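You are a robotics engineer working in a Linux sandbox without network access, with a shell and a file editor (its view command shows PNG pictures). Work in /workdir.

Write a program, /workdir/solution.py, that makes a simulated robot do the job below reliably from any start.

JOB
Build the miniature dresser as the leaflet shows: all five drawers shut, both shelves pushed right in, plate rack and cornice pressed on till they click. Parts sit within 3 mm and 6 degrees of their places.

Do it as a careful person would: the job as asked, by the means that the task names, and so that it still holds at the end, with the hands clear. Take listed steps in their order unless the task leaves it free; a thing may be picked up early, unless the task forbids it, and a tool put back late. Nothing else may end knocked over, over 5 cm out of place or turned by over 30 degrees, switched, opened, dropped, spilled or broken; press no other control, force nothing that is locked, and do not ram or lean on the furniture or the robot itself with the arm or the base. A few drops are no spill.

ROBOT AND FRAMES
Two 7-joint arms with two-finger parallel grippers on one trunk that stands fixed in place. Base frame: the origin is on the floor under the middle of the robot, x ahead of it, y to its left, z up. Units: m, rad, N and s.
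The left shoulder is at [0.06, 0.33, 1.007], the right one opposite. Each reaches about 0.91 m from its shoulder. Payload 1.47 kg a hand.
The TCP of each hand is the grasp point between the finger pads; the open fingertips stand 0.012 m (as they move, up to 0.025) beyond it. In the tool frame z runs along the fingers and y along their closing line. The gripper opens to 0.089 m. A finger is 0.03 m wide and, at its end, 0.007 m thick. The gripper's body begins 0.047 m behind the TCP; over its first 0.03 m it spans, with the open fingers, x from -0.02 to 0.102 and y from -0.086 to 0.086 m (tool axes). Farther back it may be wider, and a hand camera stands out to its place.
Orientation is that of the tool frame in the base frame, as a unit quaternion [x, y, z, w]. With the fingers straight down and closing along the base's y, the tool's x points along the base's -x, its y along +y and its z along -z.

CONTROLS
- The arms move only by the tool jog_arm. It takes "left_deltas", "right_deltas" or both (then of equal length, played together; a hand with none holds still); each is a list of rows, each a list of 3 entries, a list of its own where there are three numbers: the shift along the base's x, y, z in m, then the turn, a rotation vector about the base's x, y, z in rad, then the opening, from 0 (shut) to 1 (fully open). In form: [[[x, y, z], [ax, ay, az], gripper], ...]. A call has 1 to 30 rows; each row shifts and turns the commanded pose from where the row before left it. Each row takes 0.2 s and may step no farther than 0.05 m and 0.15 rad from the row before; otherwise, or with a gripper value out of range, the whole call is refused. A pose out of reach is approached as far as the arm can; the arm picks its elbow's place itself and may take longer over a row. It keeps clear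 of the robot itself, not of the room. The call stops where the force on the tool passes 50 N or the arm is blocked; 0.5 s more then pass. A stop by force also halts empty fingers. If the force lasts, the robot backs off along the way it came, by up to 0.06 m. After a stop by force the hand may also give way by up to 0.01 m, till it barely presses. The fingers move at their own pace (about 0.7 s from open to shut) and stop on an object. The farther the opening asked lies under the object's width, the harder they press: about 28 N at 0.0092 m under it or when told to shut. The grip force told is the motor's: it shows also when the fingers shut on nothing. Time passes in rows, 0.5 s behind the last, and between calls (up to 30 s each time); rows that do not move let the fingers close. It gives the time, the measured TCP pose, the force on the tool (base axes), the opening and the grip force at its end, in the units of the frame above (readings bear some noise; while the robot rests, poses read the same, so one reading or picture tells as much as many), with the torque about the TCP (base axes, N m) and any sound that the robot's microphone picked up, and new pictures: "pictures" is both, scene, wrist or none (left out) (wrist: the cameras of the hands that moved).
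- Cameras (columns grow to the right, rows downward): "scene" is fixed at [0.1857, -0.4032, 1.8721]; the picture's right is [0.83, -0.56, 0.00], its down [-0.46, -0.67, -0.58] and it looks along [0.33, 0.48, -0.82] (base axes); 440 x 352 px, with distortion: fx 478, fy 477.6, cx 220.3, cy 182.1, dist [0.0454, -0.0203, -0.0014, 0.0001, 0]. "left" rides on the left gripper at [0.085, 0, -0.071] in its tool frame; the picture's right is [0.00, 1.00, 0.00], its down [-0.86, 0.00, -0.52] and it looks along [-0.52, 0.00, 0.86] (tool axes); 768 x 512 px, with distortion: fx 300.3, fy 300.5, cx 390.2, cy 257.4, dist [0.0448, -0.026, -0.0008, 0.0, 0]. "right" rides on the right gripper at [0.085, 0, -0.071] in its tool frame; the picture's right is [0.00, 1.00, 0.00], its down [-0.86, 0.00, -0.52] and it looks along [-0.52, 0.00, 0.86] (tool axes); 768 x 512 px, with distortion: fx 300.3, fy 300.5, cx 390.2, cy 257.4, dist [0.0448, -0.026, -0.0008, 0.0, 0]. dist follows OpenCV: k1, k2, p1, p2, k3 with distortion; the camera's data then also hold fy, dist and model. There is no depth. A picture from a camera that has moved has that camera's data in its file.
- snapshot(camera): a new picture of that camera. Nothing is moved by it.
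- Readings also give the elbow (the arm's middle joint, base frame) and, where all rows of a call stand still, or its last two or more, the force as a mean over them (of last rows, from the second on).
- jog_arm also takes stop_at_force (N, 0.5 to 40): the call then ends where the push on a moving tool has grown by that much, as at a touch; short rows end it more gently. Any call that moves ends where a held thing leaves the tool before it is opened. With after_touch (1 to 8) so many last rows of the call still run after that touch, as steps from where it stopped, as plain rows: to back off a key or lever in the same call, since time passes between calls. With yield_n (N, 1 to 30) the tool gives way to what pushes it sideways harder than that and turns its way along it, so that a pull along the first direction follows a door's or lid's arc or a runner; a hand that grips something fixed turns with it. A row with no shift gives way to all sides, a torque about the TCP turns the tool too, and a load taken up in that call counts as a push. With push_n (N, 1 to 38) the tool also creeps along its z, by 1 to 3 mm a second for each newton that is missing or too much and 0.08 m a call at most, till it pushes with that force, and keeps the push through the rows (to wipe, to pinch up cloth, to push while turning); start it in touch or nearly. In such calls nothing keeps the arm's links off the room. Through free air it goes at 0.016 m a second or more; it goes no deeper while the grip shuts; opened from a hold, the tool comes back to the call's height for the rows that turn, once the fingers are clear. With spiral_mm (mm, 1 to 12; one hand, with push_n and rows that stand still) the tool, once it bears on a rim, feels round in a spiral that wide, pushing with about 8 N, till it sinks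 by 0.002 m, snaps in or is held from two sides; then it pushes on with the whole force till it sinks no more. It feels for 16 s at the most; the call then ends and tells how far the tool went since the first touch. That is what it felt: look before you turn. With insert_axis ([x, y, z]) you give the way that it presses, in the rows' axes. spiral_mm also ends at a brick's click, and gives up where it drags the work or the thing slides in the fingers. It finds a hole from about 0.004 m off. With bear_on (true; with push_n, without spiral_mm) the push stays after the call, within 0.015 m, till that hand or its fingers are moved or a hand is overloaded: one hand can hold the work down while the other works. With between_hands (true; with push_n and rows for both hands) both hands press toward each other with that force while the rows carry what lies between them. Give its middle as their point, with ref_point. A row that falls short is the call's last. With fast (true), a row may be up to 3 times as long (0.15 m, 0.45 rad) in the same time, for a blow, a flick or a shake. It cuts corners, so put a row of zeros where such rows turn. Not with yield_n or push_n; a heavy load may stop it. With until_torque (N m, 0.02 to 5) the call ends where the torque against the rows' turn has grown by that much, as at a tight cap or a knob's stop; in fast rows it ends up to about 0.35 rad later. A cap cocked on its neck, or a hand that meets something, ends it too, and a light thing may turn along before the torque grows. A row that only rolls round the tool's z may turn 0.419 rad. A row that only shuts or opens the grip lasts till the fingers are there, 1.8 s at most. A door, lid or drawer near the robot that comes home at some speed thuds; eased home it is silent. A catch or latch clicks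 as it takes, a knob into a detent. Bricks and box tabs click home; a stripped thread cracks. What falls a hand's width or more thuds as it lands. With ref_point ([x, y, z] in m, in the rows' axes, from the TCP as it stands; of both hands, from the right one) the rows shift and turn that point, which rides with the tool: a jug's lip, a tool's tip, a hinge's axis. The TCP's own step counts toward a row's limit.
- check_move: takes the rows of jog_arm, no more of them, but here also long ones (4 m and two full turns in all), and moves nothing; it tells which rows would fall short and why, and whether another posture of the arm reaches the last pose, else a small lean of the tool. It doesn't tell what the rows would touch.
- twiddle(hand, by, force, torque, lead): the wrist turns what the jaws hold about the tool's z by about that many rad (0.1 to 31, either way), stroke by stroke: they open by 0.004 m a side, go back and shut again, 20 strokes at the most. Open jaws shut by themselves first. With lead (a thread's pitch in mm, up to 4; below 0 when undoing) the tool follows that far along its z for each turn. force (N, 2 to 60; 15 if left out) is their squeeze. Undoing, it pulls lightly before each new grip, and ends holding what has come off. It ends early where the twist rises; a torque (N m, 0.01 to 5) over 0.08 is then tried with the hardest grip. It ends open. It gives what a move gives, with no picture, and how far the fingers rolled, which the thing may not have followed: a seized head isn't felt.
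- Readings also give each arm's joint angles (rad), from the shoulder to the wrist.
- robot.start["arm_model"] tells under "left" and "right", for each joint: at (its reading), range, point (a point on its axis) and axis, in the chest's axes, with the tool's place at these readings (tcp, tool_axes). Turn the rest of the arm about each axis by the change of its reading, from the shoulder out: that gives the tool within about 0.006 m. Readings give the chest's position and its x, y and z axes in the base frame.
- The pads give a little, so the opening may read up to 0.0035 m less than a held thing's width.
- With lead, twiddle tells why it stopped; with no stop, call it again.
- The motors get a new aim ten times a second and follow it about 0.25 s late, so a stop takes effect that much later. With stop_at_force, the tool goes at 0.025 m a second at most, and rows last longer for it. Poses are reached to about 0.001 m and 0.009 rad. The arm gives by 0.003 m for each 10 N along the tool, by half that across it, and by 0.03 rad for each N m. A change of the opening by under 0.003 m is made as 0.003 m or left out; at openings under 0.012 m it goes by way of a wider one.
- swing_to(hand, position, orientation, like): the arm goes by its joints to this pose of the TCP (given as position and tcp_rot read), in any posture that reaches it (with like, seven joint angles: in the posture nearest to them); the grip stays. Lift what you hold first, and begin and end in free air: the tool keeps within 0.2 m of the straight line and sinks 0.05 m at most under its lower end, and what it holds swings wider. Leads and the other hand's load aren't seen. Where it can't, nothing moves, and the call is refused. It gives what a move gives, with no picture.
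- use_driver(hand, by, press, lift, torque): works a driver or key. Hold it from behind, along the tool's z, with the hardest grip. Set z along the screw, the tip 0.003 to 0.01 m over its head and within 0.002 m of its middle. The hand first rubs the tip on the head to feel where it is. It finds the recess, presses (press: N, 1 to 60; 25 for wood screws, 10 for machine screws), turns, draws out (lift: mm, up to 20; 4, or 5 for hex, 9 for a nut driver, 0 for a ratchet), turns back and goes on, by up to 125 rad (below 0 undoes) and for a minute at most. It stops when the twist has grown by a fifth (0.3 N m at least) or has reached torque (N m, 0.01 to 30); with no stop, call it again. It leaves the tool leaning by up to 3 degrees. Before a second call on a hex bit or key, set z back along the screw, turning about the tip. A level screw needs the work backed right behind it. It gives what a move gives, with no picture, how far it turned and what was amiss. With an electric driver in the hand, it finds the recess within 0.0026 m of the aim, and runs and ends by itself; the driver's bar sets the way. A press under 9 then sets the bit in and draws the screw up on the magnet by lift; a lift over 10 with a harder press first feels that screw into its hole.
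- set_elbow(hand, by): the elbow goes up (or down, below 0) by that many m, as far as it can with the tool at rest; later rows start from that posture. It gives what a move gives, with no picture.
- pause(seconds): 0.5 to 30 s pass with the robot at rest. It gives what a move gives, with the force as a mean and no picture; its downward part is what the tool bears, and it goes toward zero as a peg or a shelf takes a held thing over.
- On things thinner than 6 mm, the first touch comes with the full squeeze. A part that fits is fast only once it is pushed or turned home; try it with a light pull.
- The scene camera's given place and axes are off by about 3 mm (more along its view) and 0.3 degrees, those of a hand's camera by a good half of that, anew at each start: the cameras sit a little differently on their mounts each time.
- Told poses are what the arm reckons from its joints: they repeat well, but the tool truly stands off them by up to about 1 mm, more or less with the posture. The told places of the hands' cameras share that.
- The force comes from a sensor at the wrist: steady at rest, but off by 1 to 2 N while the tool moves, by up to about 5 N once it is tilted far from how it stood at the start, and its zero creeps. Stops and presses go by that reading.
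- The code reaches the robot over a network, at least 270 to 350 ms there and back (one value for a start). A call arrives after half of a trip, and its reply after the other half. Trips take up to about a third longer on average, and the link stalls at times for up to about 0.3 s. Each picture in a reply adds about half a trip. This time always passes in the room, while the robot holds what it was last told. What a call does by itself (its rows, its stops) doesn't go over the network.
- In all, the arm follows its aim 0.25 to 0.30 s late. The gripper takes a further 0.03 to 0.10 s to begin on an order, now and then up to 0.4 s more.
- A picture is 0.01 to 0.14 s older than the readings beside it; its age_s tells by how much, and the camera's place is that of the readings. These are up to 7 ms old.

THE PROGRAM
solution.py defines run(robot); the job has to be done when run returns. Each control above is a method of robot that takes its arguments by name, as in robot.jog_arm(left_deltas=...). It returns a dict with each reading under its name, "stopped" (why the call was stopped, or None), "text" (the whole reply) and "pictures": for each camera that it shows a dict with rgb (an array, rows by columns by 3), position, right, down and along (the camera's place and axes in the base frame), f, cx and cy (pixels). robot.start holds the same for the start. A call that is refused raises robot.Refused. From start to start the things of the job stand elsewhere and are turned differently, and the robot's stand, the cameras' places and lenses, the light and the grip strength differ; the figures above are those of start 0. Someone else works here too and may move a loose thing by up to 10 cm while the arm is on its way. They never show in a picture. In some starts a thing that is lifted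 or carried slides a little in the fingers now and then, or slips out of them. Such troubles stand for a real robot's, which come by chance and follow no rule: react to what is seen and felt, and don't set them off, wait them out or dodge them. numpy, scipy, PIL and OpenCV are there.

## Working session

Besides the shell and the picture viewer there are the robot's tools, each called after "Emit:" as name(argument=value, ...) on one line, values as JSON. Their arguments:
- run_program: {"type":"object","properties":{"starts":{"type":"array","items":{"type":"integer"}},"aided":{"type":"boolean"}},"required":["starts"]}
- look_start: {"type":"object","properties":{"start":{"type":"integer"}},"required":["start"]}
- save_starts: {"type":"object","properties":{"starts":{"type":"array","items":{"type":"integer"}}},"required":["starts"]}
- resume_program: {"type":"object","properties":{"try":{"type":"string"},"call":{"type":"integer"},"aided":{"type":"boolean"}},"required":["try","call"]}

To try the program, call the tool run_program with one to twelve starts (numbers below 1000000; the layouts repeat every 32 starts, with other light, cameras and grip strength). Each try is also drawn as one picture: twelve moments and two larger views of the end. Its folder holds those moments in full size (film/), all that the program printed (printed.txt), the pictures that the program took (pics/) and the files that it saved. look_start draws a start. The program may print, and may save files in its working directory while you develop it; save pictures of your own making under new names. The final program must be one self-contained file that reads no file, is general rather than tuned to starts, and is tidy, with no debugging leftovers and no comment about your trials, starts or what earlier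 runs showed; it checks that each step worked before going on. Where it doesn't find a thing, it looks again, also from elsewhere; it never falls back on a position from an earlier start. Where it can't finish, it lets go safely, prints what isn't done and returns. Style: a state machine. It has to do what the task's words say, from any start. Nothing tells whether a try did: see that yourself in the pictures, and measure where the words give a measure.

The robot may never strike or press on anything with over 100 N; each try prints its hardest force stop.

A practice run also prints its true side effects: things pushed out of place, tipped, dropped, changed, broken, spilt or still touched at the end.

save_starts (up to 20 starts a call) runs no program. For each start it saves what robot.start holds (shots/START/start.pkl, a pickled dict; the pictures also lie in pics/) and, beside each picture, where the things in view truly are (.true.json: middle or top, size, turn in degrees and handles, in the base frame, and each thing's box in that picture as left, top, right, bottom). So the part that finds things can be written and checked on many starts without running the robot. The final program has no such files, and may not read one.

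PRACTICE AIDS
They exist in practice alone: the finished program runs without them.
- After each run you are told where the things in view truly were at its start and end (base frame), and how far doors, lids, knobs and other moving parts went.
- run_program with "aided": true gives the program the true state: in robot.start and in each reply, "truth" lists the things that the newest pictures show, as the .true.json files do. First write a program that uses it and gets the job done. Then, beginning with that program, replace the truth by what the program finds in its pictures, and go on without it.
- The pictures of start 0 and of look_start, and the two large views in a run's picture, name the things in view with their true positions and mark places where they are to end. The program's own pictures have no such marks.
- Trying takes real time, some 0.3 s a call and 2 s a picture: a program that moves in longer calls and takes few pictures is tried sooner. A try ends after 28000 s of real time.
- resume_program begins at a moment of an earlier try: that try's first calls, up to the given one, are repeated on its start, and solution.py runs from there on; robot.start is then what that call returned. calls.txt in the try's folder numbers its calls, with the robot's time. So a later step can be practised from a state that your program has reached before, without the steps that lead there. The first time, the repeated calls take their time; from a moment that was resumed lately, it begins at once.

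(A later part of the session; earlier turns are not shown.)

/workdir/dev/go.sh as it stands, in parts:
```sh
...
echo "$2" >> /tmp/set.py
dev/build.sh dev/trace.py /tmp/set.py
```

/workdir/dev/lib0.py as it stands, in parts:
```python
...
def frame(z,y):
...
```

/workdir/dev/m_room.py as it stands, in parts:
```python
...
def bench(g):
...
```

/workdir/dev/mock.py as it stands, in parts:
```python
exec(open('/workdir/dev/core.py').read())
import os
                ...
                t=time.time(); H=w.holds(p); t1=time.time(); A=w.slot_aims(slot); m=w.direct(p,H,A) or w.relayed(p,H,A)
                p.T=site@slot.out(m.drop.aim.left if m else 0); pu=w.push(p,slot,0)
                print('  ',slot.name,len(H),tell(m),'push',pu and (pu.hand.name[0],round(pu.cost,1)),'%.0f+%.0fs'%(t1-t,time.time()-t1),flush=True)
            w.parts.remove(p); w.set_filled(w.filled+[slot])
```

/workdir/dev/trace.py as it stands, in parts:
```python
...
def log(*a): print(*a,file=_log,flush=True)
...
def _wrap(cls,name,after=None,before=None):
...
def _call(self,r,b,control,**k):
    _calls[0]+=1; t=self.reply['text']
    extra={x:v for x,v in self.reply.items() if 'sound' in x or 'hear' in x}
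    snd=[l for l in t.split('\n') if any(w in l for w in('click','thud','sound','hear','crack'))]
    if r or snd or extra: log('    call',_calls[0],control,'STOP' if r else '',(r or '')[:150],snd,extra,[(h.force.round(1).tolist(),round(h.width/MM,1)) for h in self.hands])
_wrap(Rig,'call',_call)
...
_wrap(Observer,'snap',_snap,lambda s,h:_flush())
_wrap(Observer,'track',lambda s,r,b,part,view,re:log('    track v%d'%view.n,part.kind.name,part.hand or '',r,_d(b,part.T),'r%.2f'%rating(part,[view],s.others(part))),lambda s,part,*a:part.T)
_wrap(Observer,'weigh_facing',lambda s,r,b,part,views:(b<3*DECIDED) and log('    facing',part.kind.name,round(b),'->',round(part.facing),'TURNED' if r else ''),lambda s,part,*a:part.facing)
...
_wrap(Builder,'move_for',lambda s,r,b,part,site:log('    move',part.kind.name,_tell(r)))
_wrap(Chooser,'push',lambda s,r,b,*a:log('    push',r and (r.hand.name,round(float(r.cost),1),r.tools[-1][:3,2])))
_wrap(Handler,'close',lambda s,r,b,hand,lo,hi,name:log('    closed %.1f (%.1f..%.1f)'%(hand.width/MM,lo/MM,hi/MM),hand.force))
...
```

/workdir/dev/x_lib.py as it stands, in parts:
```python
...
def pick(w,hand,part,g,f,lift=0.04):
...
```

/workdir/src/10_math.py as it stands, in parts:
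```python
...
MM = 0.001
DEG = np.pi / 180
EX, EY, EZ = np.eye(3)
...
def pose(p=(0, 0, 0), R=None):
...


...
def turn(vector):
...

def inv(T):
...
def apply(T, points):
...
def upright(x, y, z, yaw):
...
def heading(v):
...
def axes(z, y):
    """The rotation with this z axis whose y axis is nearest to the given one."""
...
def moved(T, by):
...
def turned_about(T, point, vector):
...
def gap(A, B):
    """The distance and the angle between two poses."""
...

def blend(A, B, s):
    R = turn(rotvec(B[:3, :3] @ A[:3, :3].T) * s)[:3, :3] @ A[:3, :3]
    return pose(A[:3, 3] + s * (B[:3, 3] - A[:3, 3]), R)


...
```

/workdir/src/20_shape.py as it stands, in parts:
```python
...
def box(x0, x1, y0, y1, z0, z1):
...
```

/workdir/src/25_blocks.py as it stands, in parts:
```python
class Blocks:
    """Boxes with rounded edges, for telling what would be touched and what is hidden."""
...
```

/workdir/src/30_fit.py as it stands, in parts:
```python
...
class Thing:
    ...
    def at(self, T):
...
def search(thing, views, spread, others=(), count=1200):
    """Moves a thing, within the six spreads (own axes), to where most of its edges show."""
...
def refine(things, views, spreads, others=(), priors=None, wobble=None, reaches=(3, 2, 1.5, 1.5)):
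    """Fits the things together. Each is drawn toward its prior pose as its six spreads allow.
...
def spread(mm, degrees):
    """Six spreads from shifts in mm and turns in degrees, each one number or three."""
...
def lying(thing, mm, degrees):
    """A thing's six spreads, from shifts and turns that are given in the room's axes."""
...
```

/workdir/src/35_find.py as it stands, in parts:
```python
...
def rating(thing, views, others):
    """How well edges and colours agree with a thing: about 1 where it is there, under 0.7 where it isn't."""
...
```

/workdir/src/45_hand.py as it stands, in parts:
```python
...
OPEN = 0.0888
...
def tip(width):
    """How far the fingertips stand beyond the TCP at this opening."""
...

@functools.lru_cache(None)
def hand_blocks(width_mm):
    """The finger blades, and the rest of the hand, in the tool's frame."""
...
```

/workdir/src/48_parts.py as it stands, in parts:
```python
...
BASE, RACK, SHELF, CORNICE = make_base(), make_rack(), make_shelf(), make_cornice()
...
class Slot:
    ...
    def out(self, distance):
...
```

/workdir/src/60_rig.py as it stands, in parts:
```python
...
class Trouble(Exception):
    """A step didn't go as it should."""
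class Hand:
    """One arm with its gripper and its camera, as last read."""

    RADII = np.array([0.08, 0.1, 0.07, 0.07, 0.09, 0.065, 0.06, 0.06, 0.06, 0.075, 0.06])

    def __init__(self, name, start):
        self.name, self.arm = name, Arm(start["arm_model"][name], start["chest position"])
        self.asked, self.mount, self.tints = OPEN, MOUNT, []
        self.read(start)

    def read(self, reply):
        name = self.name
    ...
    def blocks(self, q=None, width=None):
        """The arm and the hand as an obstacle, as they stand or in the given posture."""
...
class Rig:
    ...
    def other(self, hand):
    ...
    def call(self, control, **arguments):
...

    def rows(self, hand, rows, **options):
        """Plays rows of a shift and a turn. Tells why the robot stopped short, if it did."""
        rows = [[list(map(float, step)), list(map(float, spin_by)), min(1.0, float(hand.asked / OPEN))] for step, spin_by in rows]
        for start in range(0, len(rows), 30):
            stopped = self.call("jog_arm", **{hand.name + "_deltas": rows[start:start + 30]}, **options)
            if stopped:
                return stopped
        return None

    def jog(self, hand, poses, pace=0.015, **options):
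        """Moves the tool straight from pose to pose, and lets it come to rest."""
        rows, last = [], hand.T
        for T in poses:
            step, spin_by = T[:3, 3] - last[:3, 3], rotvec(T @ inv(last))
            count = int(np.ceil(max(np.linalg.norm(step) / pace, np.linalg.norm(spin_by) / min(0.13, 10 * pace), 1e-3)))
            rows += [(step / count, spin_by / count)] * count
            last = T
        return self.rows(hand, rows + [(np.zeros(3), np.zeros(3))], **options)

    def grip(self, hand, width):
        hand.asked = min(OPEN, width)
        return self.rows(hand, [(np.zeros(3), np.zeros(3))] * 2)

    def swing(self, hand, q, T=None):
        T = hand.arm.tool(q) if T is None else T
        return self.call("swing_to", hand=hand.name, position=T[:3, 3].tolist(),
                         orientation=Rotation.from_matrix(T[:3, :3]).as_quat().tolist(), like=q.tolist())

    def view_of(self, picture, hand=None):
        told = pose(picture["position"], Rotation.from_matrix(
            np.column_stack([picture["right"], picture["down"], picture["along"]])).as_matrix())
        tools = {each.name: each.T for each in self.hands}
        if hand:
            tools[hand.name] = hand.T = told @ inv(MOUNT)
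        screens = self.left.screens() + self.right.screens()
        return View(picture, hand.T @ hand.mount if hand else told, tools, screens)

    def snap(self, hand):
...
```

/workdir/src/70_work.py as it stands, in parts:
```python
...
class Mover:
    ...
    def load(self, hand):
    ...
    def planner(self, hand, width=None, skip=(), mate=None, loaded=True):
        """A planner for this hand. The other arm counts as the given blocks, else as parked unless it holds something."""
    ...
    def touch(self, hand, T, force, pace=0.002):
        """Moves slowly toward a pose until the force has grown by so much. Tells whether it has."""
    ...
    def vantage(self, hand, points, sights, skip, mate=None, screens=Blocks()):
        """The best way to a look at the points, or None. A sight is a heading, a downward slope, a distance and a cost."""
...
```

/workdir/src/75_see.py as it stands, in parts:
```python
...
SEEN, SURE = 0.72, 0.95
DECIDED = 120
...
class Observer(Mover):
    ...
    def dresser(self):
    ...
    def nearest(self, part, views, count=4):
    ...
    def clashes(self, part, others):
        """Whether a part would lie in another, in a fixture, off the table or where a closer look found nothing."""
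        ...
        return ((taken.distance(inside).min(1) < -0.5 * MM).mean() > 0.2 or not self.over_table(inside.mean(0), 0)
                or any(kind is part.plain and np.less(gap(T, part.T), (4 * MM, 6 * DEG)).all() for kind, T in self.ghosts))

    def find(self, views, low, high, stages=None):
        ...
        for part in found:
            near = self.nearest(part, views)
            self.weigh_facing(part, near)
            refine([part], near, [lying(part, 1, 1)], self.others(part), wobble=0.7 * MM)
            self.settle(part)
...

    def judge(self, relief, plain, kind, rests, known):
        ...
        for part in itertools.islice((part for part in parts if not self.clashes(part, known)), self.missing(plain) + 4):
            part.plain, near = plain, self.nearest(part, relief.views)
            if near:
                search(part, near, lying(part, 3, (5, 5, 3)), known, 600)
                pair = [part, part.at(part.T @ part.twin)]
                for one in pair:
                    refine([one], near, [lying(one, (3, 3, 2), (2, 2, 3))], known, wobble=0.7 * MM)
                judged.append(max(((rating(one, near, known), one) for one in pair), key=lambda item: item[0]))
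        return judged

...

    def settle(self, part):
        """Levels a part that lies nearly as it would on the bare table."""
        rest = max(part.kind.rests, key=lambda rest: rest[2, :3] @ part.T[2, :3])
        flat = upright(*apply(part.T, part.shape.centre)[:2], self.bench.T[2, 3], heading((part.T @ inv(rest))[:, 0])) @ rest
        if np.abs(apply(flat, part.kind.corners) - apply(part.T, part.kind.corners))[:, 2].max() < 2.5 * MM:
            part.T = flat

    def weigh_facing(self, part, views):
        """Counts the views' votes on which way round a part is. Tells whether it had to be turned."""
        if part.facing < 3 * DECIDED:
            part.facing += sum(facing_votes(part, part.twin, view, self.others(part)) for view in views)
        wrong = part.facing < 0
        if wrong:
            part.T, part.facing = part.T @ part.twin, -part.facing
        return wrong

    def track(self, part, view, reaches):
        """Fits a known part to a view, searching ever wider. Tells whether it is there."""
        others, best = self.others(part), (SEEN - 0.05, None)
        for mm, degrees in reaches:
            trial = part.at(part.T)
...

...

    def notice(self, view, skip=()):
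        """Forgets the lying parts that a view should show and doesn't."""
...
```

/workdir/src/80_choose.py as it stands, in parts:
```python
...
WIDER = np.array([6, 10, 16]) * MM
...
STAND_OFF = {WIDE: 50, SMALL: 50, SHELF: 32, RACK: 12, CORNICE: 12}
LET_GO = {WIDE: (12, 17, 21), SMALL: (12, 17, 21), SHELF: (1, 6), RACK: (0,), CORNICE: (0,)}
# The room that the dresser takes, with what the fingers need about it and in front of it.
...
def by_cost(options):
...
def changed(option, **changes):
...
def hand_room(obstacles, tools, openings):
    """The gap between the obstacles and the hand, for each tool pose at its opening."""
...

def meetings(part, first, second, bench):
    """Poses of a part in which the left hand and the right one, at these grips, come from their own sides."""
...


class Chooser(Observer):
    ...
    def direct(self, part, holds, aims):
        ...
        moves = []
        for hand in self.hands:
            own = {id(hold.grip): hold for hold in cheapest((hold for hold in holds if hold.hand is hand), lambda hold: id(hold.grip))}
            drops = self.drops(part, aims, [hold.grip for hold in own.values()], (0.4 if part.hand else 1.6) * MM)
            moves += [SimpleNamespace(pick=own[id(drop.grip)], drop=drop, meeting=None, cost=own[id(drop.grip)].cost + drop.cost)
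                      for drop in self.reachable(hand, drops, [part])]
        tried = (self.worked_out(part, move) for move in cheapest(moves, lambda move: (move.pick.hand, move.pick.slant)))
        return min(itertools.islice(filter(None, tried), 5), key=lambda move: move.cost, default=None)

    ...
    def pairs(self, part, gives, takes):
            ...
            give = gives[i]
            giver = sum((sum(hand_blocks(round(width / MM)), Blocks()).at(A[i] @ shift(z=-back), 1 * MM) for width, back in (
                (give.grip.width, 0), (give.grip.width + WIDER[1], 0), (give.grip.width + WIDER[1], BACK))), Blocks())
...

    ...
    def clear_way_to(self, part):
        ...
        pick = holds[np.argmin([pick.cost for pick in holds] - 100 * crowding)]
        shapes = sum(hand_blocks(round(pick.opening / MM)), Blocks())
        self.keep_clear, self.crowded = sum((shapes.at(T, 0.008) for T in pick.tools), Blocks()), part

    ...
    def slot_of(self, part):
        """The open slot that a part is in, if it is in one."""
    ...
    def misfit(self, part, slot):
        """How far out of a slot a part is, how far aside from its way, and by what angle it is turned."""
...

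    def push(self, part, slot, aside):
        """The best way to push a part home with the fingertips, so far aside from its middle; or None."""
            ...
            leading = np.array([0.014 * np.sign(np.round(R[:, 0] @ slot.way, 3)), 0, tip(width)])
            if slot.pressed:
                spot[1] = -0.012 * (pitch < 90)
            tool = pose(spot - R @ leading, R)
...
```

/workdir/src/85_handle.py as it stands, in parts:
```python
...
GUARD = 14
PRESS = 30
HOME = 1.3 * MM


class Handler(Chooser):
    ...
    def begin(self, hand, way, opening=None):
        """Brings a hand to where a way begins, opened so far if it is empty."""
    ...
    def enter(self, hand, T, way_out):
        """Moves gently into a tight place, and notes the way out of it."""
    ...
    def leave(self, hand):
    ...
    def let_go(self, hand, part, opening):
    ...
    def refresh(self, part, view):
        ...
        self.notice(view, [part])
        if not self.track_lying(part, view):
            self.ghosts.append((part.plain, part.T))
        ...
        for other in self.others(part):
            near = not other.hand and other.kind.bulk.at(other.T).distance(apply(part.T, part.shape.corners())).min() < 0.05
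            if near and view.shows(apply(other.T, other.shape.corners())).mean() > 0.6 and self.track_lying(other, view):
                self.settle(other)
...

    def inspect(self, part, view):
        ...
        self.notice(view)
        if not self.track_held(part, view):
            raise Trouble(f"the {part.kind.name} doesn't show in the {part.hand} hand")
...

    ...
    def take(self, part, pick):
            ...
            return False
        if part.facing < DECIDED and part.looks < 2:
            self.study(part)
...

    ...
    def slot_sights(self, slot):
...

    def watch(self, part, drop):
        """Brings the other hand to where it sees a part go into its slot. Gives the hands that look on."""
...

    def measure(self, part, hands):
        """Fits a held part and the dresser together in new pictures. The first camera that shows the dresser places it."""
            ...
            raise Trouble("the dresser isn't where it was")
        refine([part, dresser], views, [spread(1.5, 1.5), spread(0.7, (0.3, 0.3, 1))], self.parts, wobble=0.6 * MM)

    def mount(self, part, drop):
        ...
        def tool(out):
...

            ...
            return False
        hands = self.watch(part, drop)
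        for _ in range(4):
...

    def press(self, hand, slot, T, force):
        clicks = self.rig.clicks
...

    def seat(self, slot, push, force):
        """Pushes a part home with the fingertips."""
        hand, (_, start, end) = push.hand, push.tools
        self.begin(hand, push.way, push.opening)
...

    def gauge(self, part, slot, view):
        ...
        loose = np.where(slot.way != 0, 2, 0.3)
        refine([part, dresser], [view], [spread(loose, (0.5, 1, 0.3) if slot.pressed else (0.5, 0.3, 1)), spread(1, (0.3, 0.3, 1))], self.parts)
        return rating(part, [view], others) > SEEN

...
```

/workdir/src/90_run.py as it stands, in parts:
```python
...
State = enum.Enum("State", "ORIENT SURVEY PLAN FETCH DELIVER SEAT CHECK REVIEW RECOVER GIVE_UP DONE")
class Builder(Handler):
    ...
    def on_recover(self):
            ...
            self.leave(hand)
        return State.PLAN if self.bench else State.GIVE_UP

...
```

```bash
cd /workdir; cat > dev/sub.py <<'E'
def sub(f,a,b):
    f='/workdir/'+f; s=open(f).read(); assert s.count(a)==1,(f,s.count(a),a); open(f,'w').write(s.replace(a,b,1))
def cut(f,start,end,new):
    """replaces from the text start up to (not including) the text end; end None = to the end of the file"""
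    f='/workdir/'+f; s=open(f).read(); assert s.count(start)==1,(f,s.count(start),start); i=s.index(start); j=len(s) if end is None else s.index(end,i+1)
    open(f,'w').write(s[:i]+new+s[j:])
E
python3 - <<'E'
exec(open('/workdir/dev/sub.py').read())
sub('src/10_math.py','def blend(A, B, s):','''def near(A, B, mm, degrees):
    distance, angle = gap(A, B)
    return distance < mm * MM and angle < degrees * DEG


def blend(A, B, s):''')
f='src/60_rig.py'
sub(f,'''        self.read(start)
''','''        self.read(start)
        self.aim = self.T
''')
sub(f,'"""One arm with its gripper and its camera, as last read."""','"""One arm with its gripper and its camera, as last read. Aim is the pose that the tool was last told."""')
cut(f,'    def rows(self','    def jog(self','''    def rows(self, hand, rows, **options):
        """Plays rows of a shift and a turn. Tells why the robot stopped short, if it did."""
        for start in range(0, len(rows), 30):
            deltas = []
            for step, spin_by in rows[start:start + 30]:
                deltas.append([list(map(float, step)), list(map(float, spin_by)), min(1.0, float(hand.asked / OPEN))])
                hand.aim = moved(turned_about(hand.aim, hand.aim[:3, 3], spin_by), step)
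            stopped = self.call("jog_arm", **{hand.name + "_deltas": deltas}, **options)
            hand.aim = blend(hand.aim, hand.T, 0.2) if near(hand.aim, hand.T, 1.5, 1) else hand.T
            if stopped:
                return stopped
        return None

    def stay(self, hand, count, **options):
        return self.rows(hand, [(np.zeros(3), np.zeros(3))] * count, **options)

''')
sub(f,'rows, last = [], hand.T','rows, last = [], hand.aim')
sub(f,'return self.rows(hand, [(np.zeros(3), np.zeros(3))] * 2)','return self.stay(hand, 2)')
cut(f,'        return self.call("swing_to"','    def view_of','''        stopped = self.call("swing_to", hand=hand.name, position=T[:3, 3].tolist(),
                            orientation=Rotation.from_matrix(T[:3, :3]).as_quat().tolist(), like=q.tolist())
        hand.aim = T if near(T, hand.T, 1.5, 1) else hand.T
        return stopped

''')
f='src/75_see.py'
sub(f,'np.less(gap(T, part.T), (4 * MM, 6 * DEG)).all()','near(T, part.T, 4, 6)')
s=open('/workdir/'+f).read(); import re
s=s.replace('near = self.nearest(part, views)','close = self.nearest(part, views)').replace('weigh_facing(part, near)','weigh_facing(part, close)').replace('refine([part], near,','refine([part], close,').replace('part.plain, near = plain','part.plain, close = plain').replace('            if near:\n','            if close:\n').replace('search(part, near,','search(part, close,').replace('refine([one], near,','refine([one], close,').replace('rating(one, near,','rating(one, close,')
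open('/workdir/'+f,'w').write(s)
cut(f,'    def settle(self','    def weigh_facing','''    def settle(self, part):
        """Levels a part that lies nearly as it would on the bare table, or squares a held one with the pads. Tells whether it did."""
        if part.hand:
            closing = part.T[:3, np.abs(part.T[1, :3]).argmax()]
            square = turn(np.cross(closing * np.sign(closing[1]), EY)) @ part.T
            fits = near(square, part.T, 5, 2.5)
        else:
            rest = max(part.kind.rests, key=lambda rest: rest[2, :3] @ part.T[2, :3])
            square = upright(*apply(part.T, part.shape.centre)[:2], self.bench.T[2, 3], heading((part.T @ inv(rest))[:, 0])) @ rest
            fits = np.abs(apply(square, part.kind.corners) - apply(part.T, part.kind.corners))[:, 2].max() < 2.5 * MM
        part.T = square if fits else part.T
        return fits

    def leeway(self, part, mm, degrees):
        """The spreads of a part that may have slid and turned so far on the table or between the pads."""
        if not self.settle(part):
            return spread(mm, degrees)
        return lying(part, (mm, 0.7, mm), (0.15, degrees, 0.15)) if part.hand else lying(part, (mm, mm, 0.7), (0.1, 0.1, degrees))

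''')
cut(f,'    def track(self','    def notice','''    def track(self, part, view):
        """Fits a known part to a view, searching ever wider. Tells whether it is there."""
        others, best = self.others(part), (SEEN - 0.05, None)
        for reach in (self.leeway(part, 3, 3), self.leeway(part, 12, 12), spread(6, 8)):
            trial = part.at(part.T)
            search(trial, [view], reach, others, 1200 if reach.max() < 4 * DEG else 4000)
            refine([trial], [view], [reach / 1.5], others)
            score = rating(trial, [view], others)
            best = (score, trial.T) if score > best[0] + 0.04 else best
            if best[0] > SURE:
                break
        if best[1] is not None:
            part.T = best[1]
        return best[1] is not None

''')
f='src/80_choose.py'
cut(f,'    def push(self',None,'''    def best_touch(self, hands, options, way, run_up, skip, mate=None):
        """The best way to bring the fingertips along a way to a spot, or None.

        An option is a cost, the spot, the tool's axes and its opening, all in the dresser's frame.
        """
        found = []
        for hand in hands:
            obstacles = self.planner(hand, skip=skip, mate=mate).obstacles
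            touches = []
            for cost, spot, R, width in options:
                T = fingertips(spot, R, way, width)
                tools = [self.dresser.T @ moved(T, EZ * up - way * back) for up, back in ((0.01, run_up + 0.025), (0, run_up + 0.008), (0, 0))]
                touches.append(SimpleNamespace(hand=hand, tools=tools, opening=width, cost=cost))
            room = np.min([hand_room(obstacles, np.array([blend(touch.tools[i], touch.tools[2], share) for touch in touches]),
                                     np.array([touch.opening for touch in touches])) + allowed
                           for i, share, allowed in ((0, 0, 0), (1, 0, 0), (1, 1, 0.004))], 0)
            free = by_cost(changed(touch, cost=touch.cost + 150 * max(0, 0.008 - gap)) for touch, gap in zip(touches, room) if gap > 1 * MM)
            ways = ((touch, self.planner(hand, skip=skip, mate=mate).best(touch.tools)) for touch in free[:60])
            found += itertools.islice((changed(touch, way=way, cost=touch.cost + 0.5 * way.cost) for touch, way in ways if way), 8)
        return min(found, key=lambda touch: touch.cost, default=None)

    def push(self, part, slot, aside):
        """The best way to push a part home with the fingertips, so far aside from its middle; or None."""
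        top, left = slot.kind.shape.high[2], max(0, self.misfit(part, slot)[0])
        if slot.pressed:
            options = [(abs(slant) / 10, apply(slot.seat, (aside, 0, top)), R, 0.018) for slant, R in slants((0, 10, 20, 30))]
        else:
            options = [(abs(pitch - 45) / 10, apply(slot.seat, (aside, 0, min(0.6 * top, top - 7 * MM))),
                        axes((0, np.cos(pitch * DEG), -np.sin(pitch * DEG)), EX * flip), 0.014) for pitch in (30, 45, 60) for flip in (1, -1)]
        return self.best_touch([hand for hand in self.hands if not self.load(hand)], options, slot.way, left, [part])

    def brace(self, hand, slot, mate):
        """The best way to hold the dresser down with the fingertips, clear of the other arm's blocks; or None."""
        top = self.dresser.shape.high[2]
        tall = top > BASE.shape.high[2] + 0.01
        options = [(abs(slant) / 30 + 10 * abs(x - slot.seat[0, 3]) + abs(yaw) / 90, np.array([x, 0.0095 if tall else 0.004, top]),
                    turn(EZ * yaw * DEG)[:3, :3] @ R, 0.018 if tall else 0.004)
                   for slant, R in slants((0, 15, 30, 45, 55)) for x in (-0.04, -0.02, 0, 0.02, 0.04) for yaw in ((0,) if tall else (-50, -25, 0, 25, 50))]
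        return self.best_touch([hand], options, -EZ, 0, [], mate.at(np.eye(4), 2 * MM))
''')
sub(f,'def meetings(part','''def slants(angles):
    """Tool axes for bearing on the dresser's top, leaning along it to either side by these angles; each with its angle."""
    return [(angle, axes((np.sin(angle * DEG), 0, -np.cos(angle * DEG)), EY * flip))
            for angle in sorted({*angles, *np.negative(angles)}) for flip in (1, -1)]


def fingertips(spot, R, way, width):
    """The tool pose, with these axes, in which the fingertips meet a face at a spot as they move along a way."""
    corners = box(-0.014, 0.014, -width / 2 - 0.006, width / 2 + 0.006, tip(width), tip(width)) @ R.T
    return pose(spot - corners[corners @ way > (corners @ way).max() - 0.5 * MM].mean(0), R)


def meetings(part''')
f='src/85_handle.py'
s=open('/workdir/'+f).read()
s=s.replace('track_lying','track').replace('track_held','track')
s=re.sub(r'np\.less\(gap\((.*?)\), \((\d+) \* MM, (\d+) \* DEG\)\)\.all\(\)',r'near(\1, \2, \3)',s)
s=s.replace('near = not other.hand and','close = not other.hand and').replace('if near and view','if close and view')
open('/workdir/'+f,'w').write(s)
sub(f,'if part.facing < DECIDED and part.looks < 2:','if part.facing < DECIDED / 3 and part.looks < 2:')
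cut(f,'    def watch(self','    def measure','''    def watch(self, watcher, part, drop, mate):
        """Brings a hand to where it sees a part go into its slot. Tells whether it did."""
        slot = drop.aim.slot
        points = np.vstack([apply(self.dresser.T @ slot.out(out), slot.nose) for out in (STAND_OFF[slot.kind] * MM, slot.free + 2 * MM)])
        way = self.vantage(watcher, points, self.slot_sights(slot), [part], mate, hand_shape(drop.width).at(drop.tools[1]))
        if way:
            self.begin(watcher, way, OPEN)
        return bool(way)

    def close_in(self, touch):
        """Brings the fingertips to just before a spot on the dresser. Gives the tool's pose at that spot."""
        hand, believed = touch.hand, self.dresser.T
        self.begin(hand, touch.way, touch.opening)
        if not self.track(self.dresser, self.snap(hand)):
            self.dresser.T = believed
        if not near(believed, self.dresser.T, 6, 4):
            raise Trouble("the dresser has moved")
        hover, start, end = (self.dresser.T @ inv(believed) @ T for T in touch.tools)
        self.enter(hand, start, [start, hover])
        return end

    def hold_down(self, hand, slot, mate):
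        """Has a hand bear on the dresser, so that it neither slides nor tips. Tells whether it does."""
        brace = self.brace(hand, slot, mate)
        if brace:
            end = self.close_in(brace)
            self.jog(hand, [moved(end, EZ * 2 * MM)], 0.004)
            self.rig.stay(hand, 10, push_n=BEAR, bear_on=True, insert_axis=[0, 0, -1])
        return bool(brace)

''')
sub(f,'refine([part, dresser], views, [spread(1.5, 1.5), spread(0.7, (0.3, 0.3, 1))], self.parts, wobble=0.6 * MM)',
 'refine([part, dresser], views, [self.leeway(part, 1.5, 1.5), self.leeway(dresser, 1, 1)], self.parts, wobble=0.6 * MM)')
cut(f,'        hands = self.watch(part, drop)','    def press(self','''        helper = self.rig.other(hand)
        mate = sum((hand_shape(drop.opening).at(T) for T in drop.tools), hand.blocks() + hand.blocks(drop.way.last))
        held = not slot.pressed and self.hold_down(helper, slot, mate)
        hands = [hand, helper] if not held and self.watch(helper, part, drop, mate) else [hand]
        for _ in range(5):
            self.jog(hand, [tool(start)], 0.006)
            self.measure(part, hands)
            left, aside, angle = self.misfit(part, slot)
            if aside < 1.3 * MM and angle < 1.2 * DEG:
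                break
        else:
            raise Trouble(f"the {slot.name} can't be lined up")
        self.ways_out[hand] = [tool(start)]
        self.jog(hand, [tool(slot.free + 3 * MM)], 0.003)
        self.touch(hand, tool(slot.free - 7 * MM), 8)
        self.measure(part, hands)
        if self.slot_of(part) is not slot:
            raise Trouble(f"the {slot.name} has missed its place")
        if slot.pressed:
            self.press(hand, slot, moved(hand.T, -EZ * 0.02), PRESS)
        else:
            self.touch(hand, moved(hand.aim, self.dresser.T[:3, :3] @ slot.way * (self.misfit(part, slot)[0] - drop.aim.left)), GUARD)
        self.let_go(hand, part, drop.opening)
        self.leave(helper)
        return True

''')
cut(f,'        hand, (_, start, end) = push.hand','        if slot.pressed:\n            self.press(hand, slot, moved(end','''        hand, end = push.hand, self.close_in(push)
        way = self.dresser.T[:3, :3] @ slot.way
''')
sub(f,'spread(1, (0.3, 0.3, 1))], self.parts)','self.leeway(dresser, 1, 1)], self.parts)')
sub(f,'PRESS = 30\n','PRESS = 30\nBEAR = 15\n')
sub('src/45_hand.py','''@functools.lru_cache(None)
def hand_balls''','''def hand_shape(width):
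    return sum(hand_blocks(round(width / MM)), Blocks())


@functools.lru_cache(None)
def hand_balls''')
f='src/80_choose.py'
sub(f,'sum(hand_blocks(round(width / MM)), Blocks()).at(A[i]','hand_shape(width).at(A[i]')
sub(f,'''        shapes = sum(hand_blocks(round(pick.opening / MM)), Blocks())
''','')
sub(f,'shapes.at(T, 0.008)','hand_shape(pick.opening).at(T, 0.008)')
sub(f,'SHELF: (1, 6)','SHELF: (0, 6)')
cut('src/90_run.py','''        for hand in self.hands:
            if not self.load(hand) and hand.asked == 0:''','        return State.PLAN if self.bench','''        for hand in self.hands:
            if not self.load(hand) and hand.asked == 0:
                self.rig.grip(hand, hand.width + WIDER[1])
        for hand in reversed(list(self.ways_out)):
            self.leave(hand)
''')
f='dev/trace.py'
sub(f,"lambda s,r,b,part,view,re:log","lambda s,r,b,part,view:log")
sub(f,"_wrap(Chooser,'push',lambda s,r,b,*a:log('    push',r and (r.hand.name,round(float(r.cost),1),r.tools[-1][:3,2])))","_wrap(Chooser,'best_touch',lambda s,r,b,*a:log('    tips',r and (r.hand.name,round(float(r.cost),1),(inv(s.dresser.T)@r.tools[-1])[:3,2:].T*[[1],[1000]]) and '%s c%.1f %s %s'%(r.hand.name,r.cost,(inv(s.dresser.T)@r.tools[-1])[:3,2],(inv(s.dresser.T)@r.tools[-1])[:3,3]/MM)))\n_wrap(Handler,'hold_down',lambda s,r,b,hand,*a:log('    held',r,hand.force))")
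sub(f,"(r or '')[:150]","(r or '')[:0 if 'as much as was asked' in (r or '') else 200]")
sub('dev/mock.py',"pu=w.push(p,slot,0)","pu=w.push(p,slot,0); d=m.drop; br=not slot.pressed and w.brace(w.rig.other(d.hand),slot,sum((hand_shape(d.opening).at(T) for T in d.tools),d.hand.blocks(d.way.first)+d.hand.blocks(d.way.last)))")
sub('dev/mock.py',"'%.0f+%.0fs'%(t1-t","'brace',br and (round(br.cost,1),(inv(site)@br.tools[-1])[:3,2].round(2),(inv(site)@br.tools[-1])[0,3].round(3)),'%.0f+%.0fs'%(t1-t")
E
export OMP_NUM_THREADS=1 OPENBLAS_NUM_THREADS=1; (python3 dev/mock.py "[0]" > /tmp/m0.txt 2>&1 & python3 dev/mock.py "[5]" > /tmp/m1.txt 2>&1; wait);  cat /tmp/m0.txt /tmp/m1.txt | sed 's/np.float64//g; s/\.0,/,/g; s/\.0\]/]/g' | cut -c1-250
```

```text
0 10 site [0.665 0.14 ] -75 []
   base l c1.3 pick[1, 51, 4.97, 3.14] g[-3, 0, 79] o67 left 0 o67 7s
   left wide drawer 453 l c6.4 pick[0, 58, 4.71, 3.14] g[0, -7, 25] o74 left 21 o68 push ('r', (1.5)) brace None 3+2s
   right wide drawer 454 l c5.0 pick[0, 58, 4.97, 3.14] g[0, -4, 33] o74 left 21 o74 push ('r', (1.4)) brace None 2+2s
   left small drawer 170 l c5.6 pick[0, 37, 4.71, 3.14] g[0, -2, 30] o53 left 21 o47 push ('r', (1.3)) brace ((4.2), array([-0.74,  0.35, -0.57]), (0.05)) 3+2s
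   middle small drawer 126 l c7.7 pick[0, 37, 4.71, 0] g[0, -2, 30] o53 left 21 o53 push ('r', (1.3)) brace None 1+1s
   right small drawer 118 l c5.5 pick[0, 37, 4.71, 3.14] g[0, -2, 30] o53 left 21 o53 push ('r', (1.3)) brace None 1+2s
   plate rack 1902 l c4.0 pick[1, 28, 5.76, 3.14] g[3, 0, 106] o44 left 0 o44 push ('l', (0.9)) brace False 12+6s
   lower shelf 135 r c2.3 pick[1, 24, 4.71, 3.14] g[-11, 12, 21] o40 -> l [2, 11, 1.57, 0] g[31, -18, 6] at [ 0.58 -0.15  0.88] c8.9 left 0 o27 push ('r', (0.6)) brace None 3+9s
   upper shelf 217 r c3.2 pick[1, 24, 4.71, 0] g[-11, 12, 21] o40 -> l [2, 11, 1.57, 3.14] g[31, -18, 6] at [ 0.58 -0.15  0.88] c8.5 left 6 o21 push ('r', (0.6)) brace None 2+8s
   cornice 1086 l c1.6 pick[1, 34, 4.71, 0] g[0, -3, 31] o50 left 0 o50 push ('l', (0.9)) brace False 3+2s
5 10 site [0.65 0.06] -75 []
   base l c1.3 pick[1, 51, 4.71, 0] g[0, 0, 83] o67 left 0 o67 6s
   left wide drawer 333 l c4.8 pick[0, 58, 4.97, 3.14] g[0, -4, 33] o74 left 21 o74 push ('r', (1.3)) brace ((3.3), array([-0.5 ,  0.  , -0.87]), (0.02)) 3+3s
   right wide drawer 476 l c5.0 pick[0, 58, 4.97, 3.14] g[0, -4, 33] o74 left 21 o74 push ('l', (1.3)) brace None 2+2s
   left small drawer 165 l c5.4 pick[0, 37, 4.71, 3.14] g[0, -2, 30] o53 left 21 o53 push ('r', (1.3)) brace ((3.8), array([-0.71, -0.  , -0.71]), (0.047)) 4+2s
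   middle small drawer 190 l c5.4 pick[0, 37, 4.71, 3.14] g[0, -2, 30] o53 left 21 o47 push ('r', (1.3)) brace None 2+2s
   right small drawer 163 l c5.6 pick[0, 37, 4.71, 3.14] g[0, -2, 30] o53 left 21 o47 push ('l', (1.2)) brace None 1+2s
   plate rack 412 r c4.6 pick[1, 3, 1.31, 0, 0.61] g[-25, 12, -4] o30 -> l [1, 28, 4.97, 0] g[-1, 0, 96] at [ 0.55 -0.2   0.86] c8.8 left 0 o44 push ('l', (1.0)) brace False 11+20s
   lower shelf 93 r c2.4 pick[1, 24, 4.71, 3.14] g[-11, 12, 21] o40 -> l [2, 11, 1.57, 3.14] g[31, -18, 6] at [ 0.58 -0.15  0.88] c9.3 left 0 o27 push ('r', (0.5)) brace ((3.0), array([-0.5 ,  0.  , -0.87]), (0.0)) 3+8s
   upper shelf 193 r c3.2 pick[1, 24, 4.71, 0] g[-11, 12, 21] o40 -> l [2, 11, 1.57, 0] g[31, -18, 6] at [ 0.58 -0.15  0.88] c8.8 left 6 o21 push ('l', (0.5)) brace ((3.0), array([-0.5 ,  0.  , -0.87]), (0.0)) 1+8s
   cornice 1054 l c2.0 pick[1, 34, 4.97, 3.14] g[5, -3, 30] o50 left 0 o50 push ('l', (1.0)) brace False 3+2s
```

```bash
cd /workdir; ls; ls src dev runs | head -80; wc src/*.py; cat dev/go.sh dev/build.sh
```

```text
__pycache__
dev
pics
runs
shots
solution.py
src
start0
dev:
bench_0.pkl
bench_1.pkl
bench_10.pkl
bench_11.pkl
bench_12.pkl
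bench_13.pkl
bench_14.pkl
bench_15.pkl
bench_16.pkl
bench_17.pkl
bench_18.pkl
bench_19.pkl
bench_2.pkl
bench_20.pkl
bench_21.pkl
bench_22.pkl
bench_23.pkl
bench_24.pkl
bench_25.pkl
bench_26.pkl
bench_27.pkl
bench_28.pkl
bench_29.pkl
bench_3.pkl
bench_30.pkl
bench_31.pkl
bench_4.pkl
bench_5.pkl
bench_6.pkl
bench_7.pkl
bench_8.pkl
bench_9.pkl
build.sh
core.py
e1.py
e2.py
e3.py
e4.py
found_1.pkl
found_11.pkl
found_13.pkl
found_23.pkl
found_28.pkl
found_3.pkl
found_30.pkl
found_31.pkl
found_4.pkl
found_5.pkl
go.sh
k0.py
lib0.py
m_base.py
m_drw.py
m_fin.py
m_fin2.py
m_rack.py
m_room.py
m_shelf.py
m_shelf2.py
meas.py
mock.py
ortho.py
r2.py
rect.py
show.py
sub.py
sv.py
t1.py
t_bench.py
t_col.py
t_find.py
t_hand.py
t_twin.py
tab.py
trace.py
v
vv.py
x1.py
x2.py
   113    354   2494 src/10_math.py
   114    635   5406 src/20_shape.py
    76    435   3714 src/25_blocks.py
   210   1342  10685 src/30_fit.py
   143   1059   8580 src/35_find.py
   104    701   5128 src/40_arm.py
    48    329   2185 src/45_hand.py
   189   1643  11620 src/48_parts.py
   128    691   6144 src/60_rig.py
   127    739   6448 src/65_plan.py
   157    940   8141 src/70_work.py
   225   1478  12100 src/75_see.py
   355   2825  22184 src/80_choose.py
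   281   1346  12763 src/85_handle.py
   196    906   8664 src/90_run.py
  2466  15423 126256 total
#!/bin/bash
# go.sh [resume pickle or -] [python settings] : builds the traced program
cd /workdir; : > /tmp/set.py
if [ -n "$1" ] && [ "$1" != - ]; then echo "RESUME='$(base64 -w0 $1)'" >> /tmp/set.py; fi
echo "$2" >> /tmp/set.py
dev/build.sh dev/trace.py /tmp/set.py
#!/bin/bash
# build.sh [extra files...] : concatenates the sources into solution.py
cd /workdir; cat src/*.py "$@" > solution.py; python3 -m py_compile solution.py && wc -l solution.py
```

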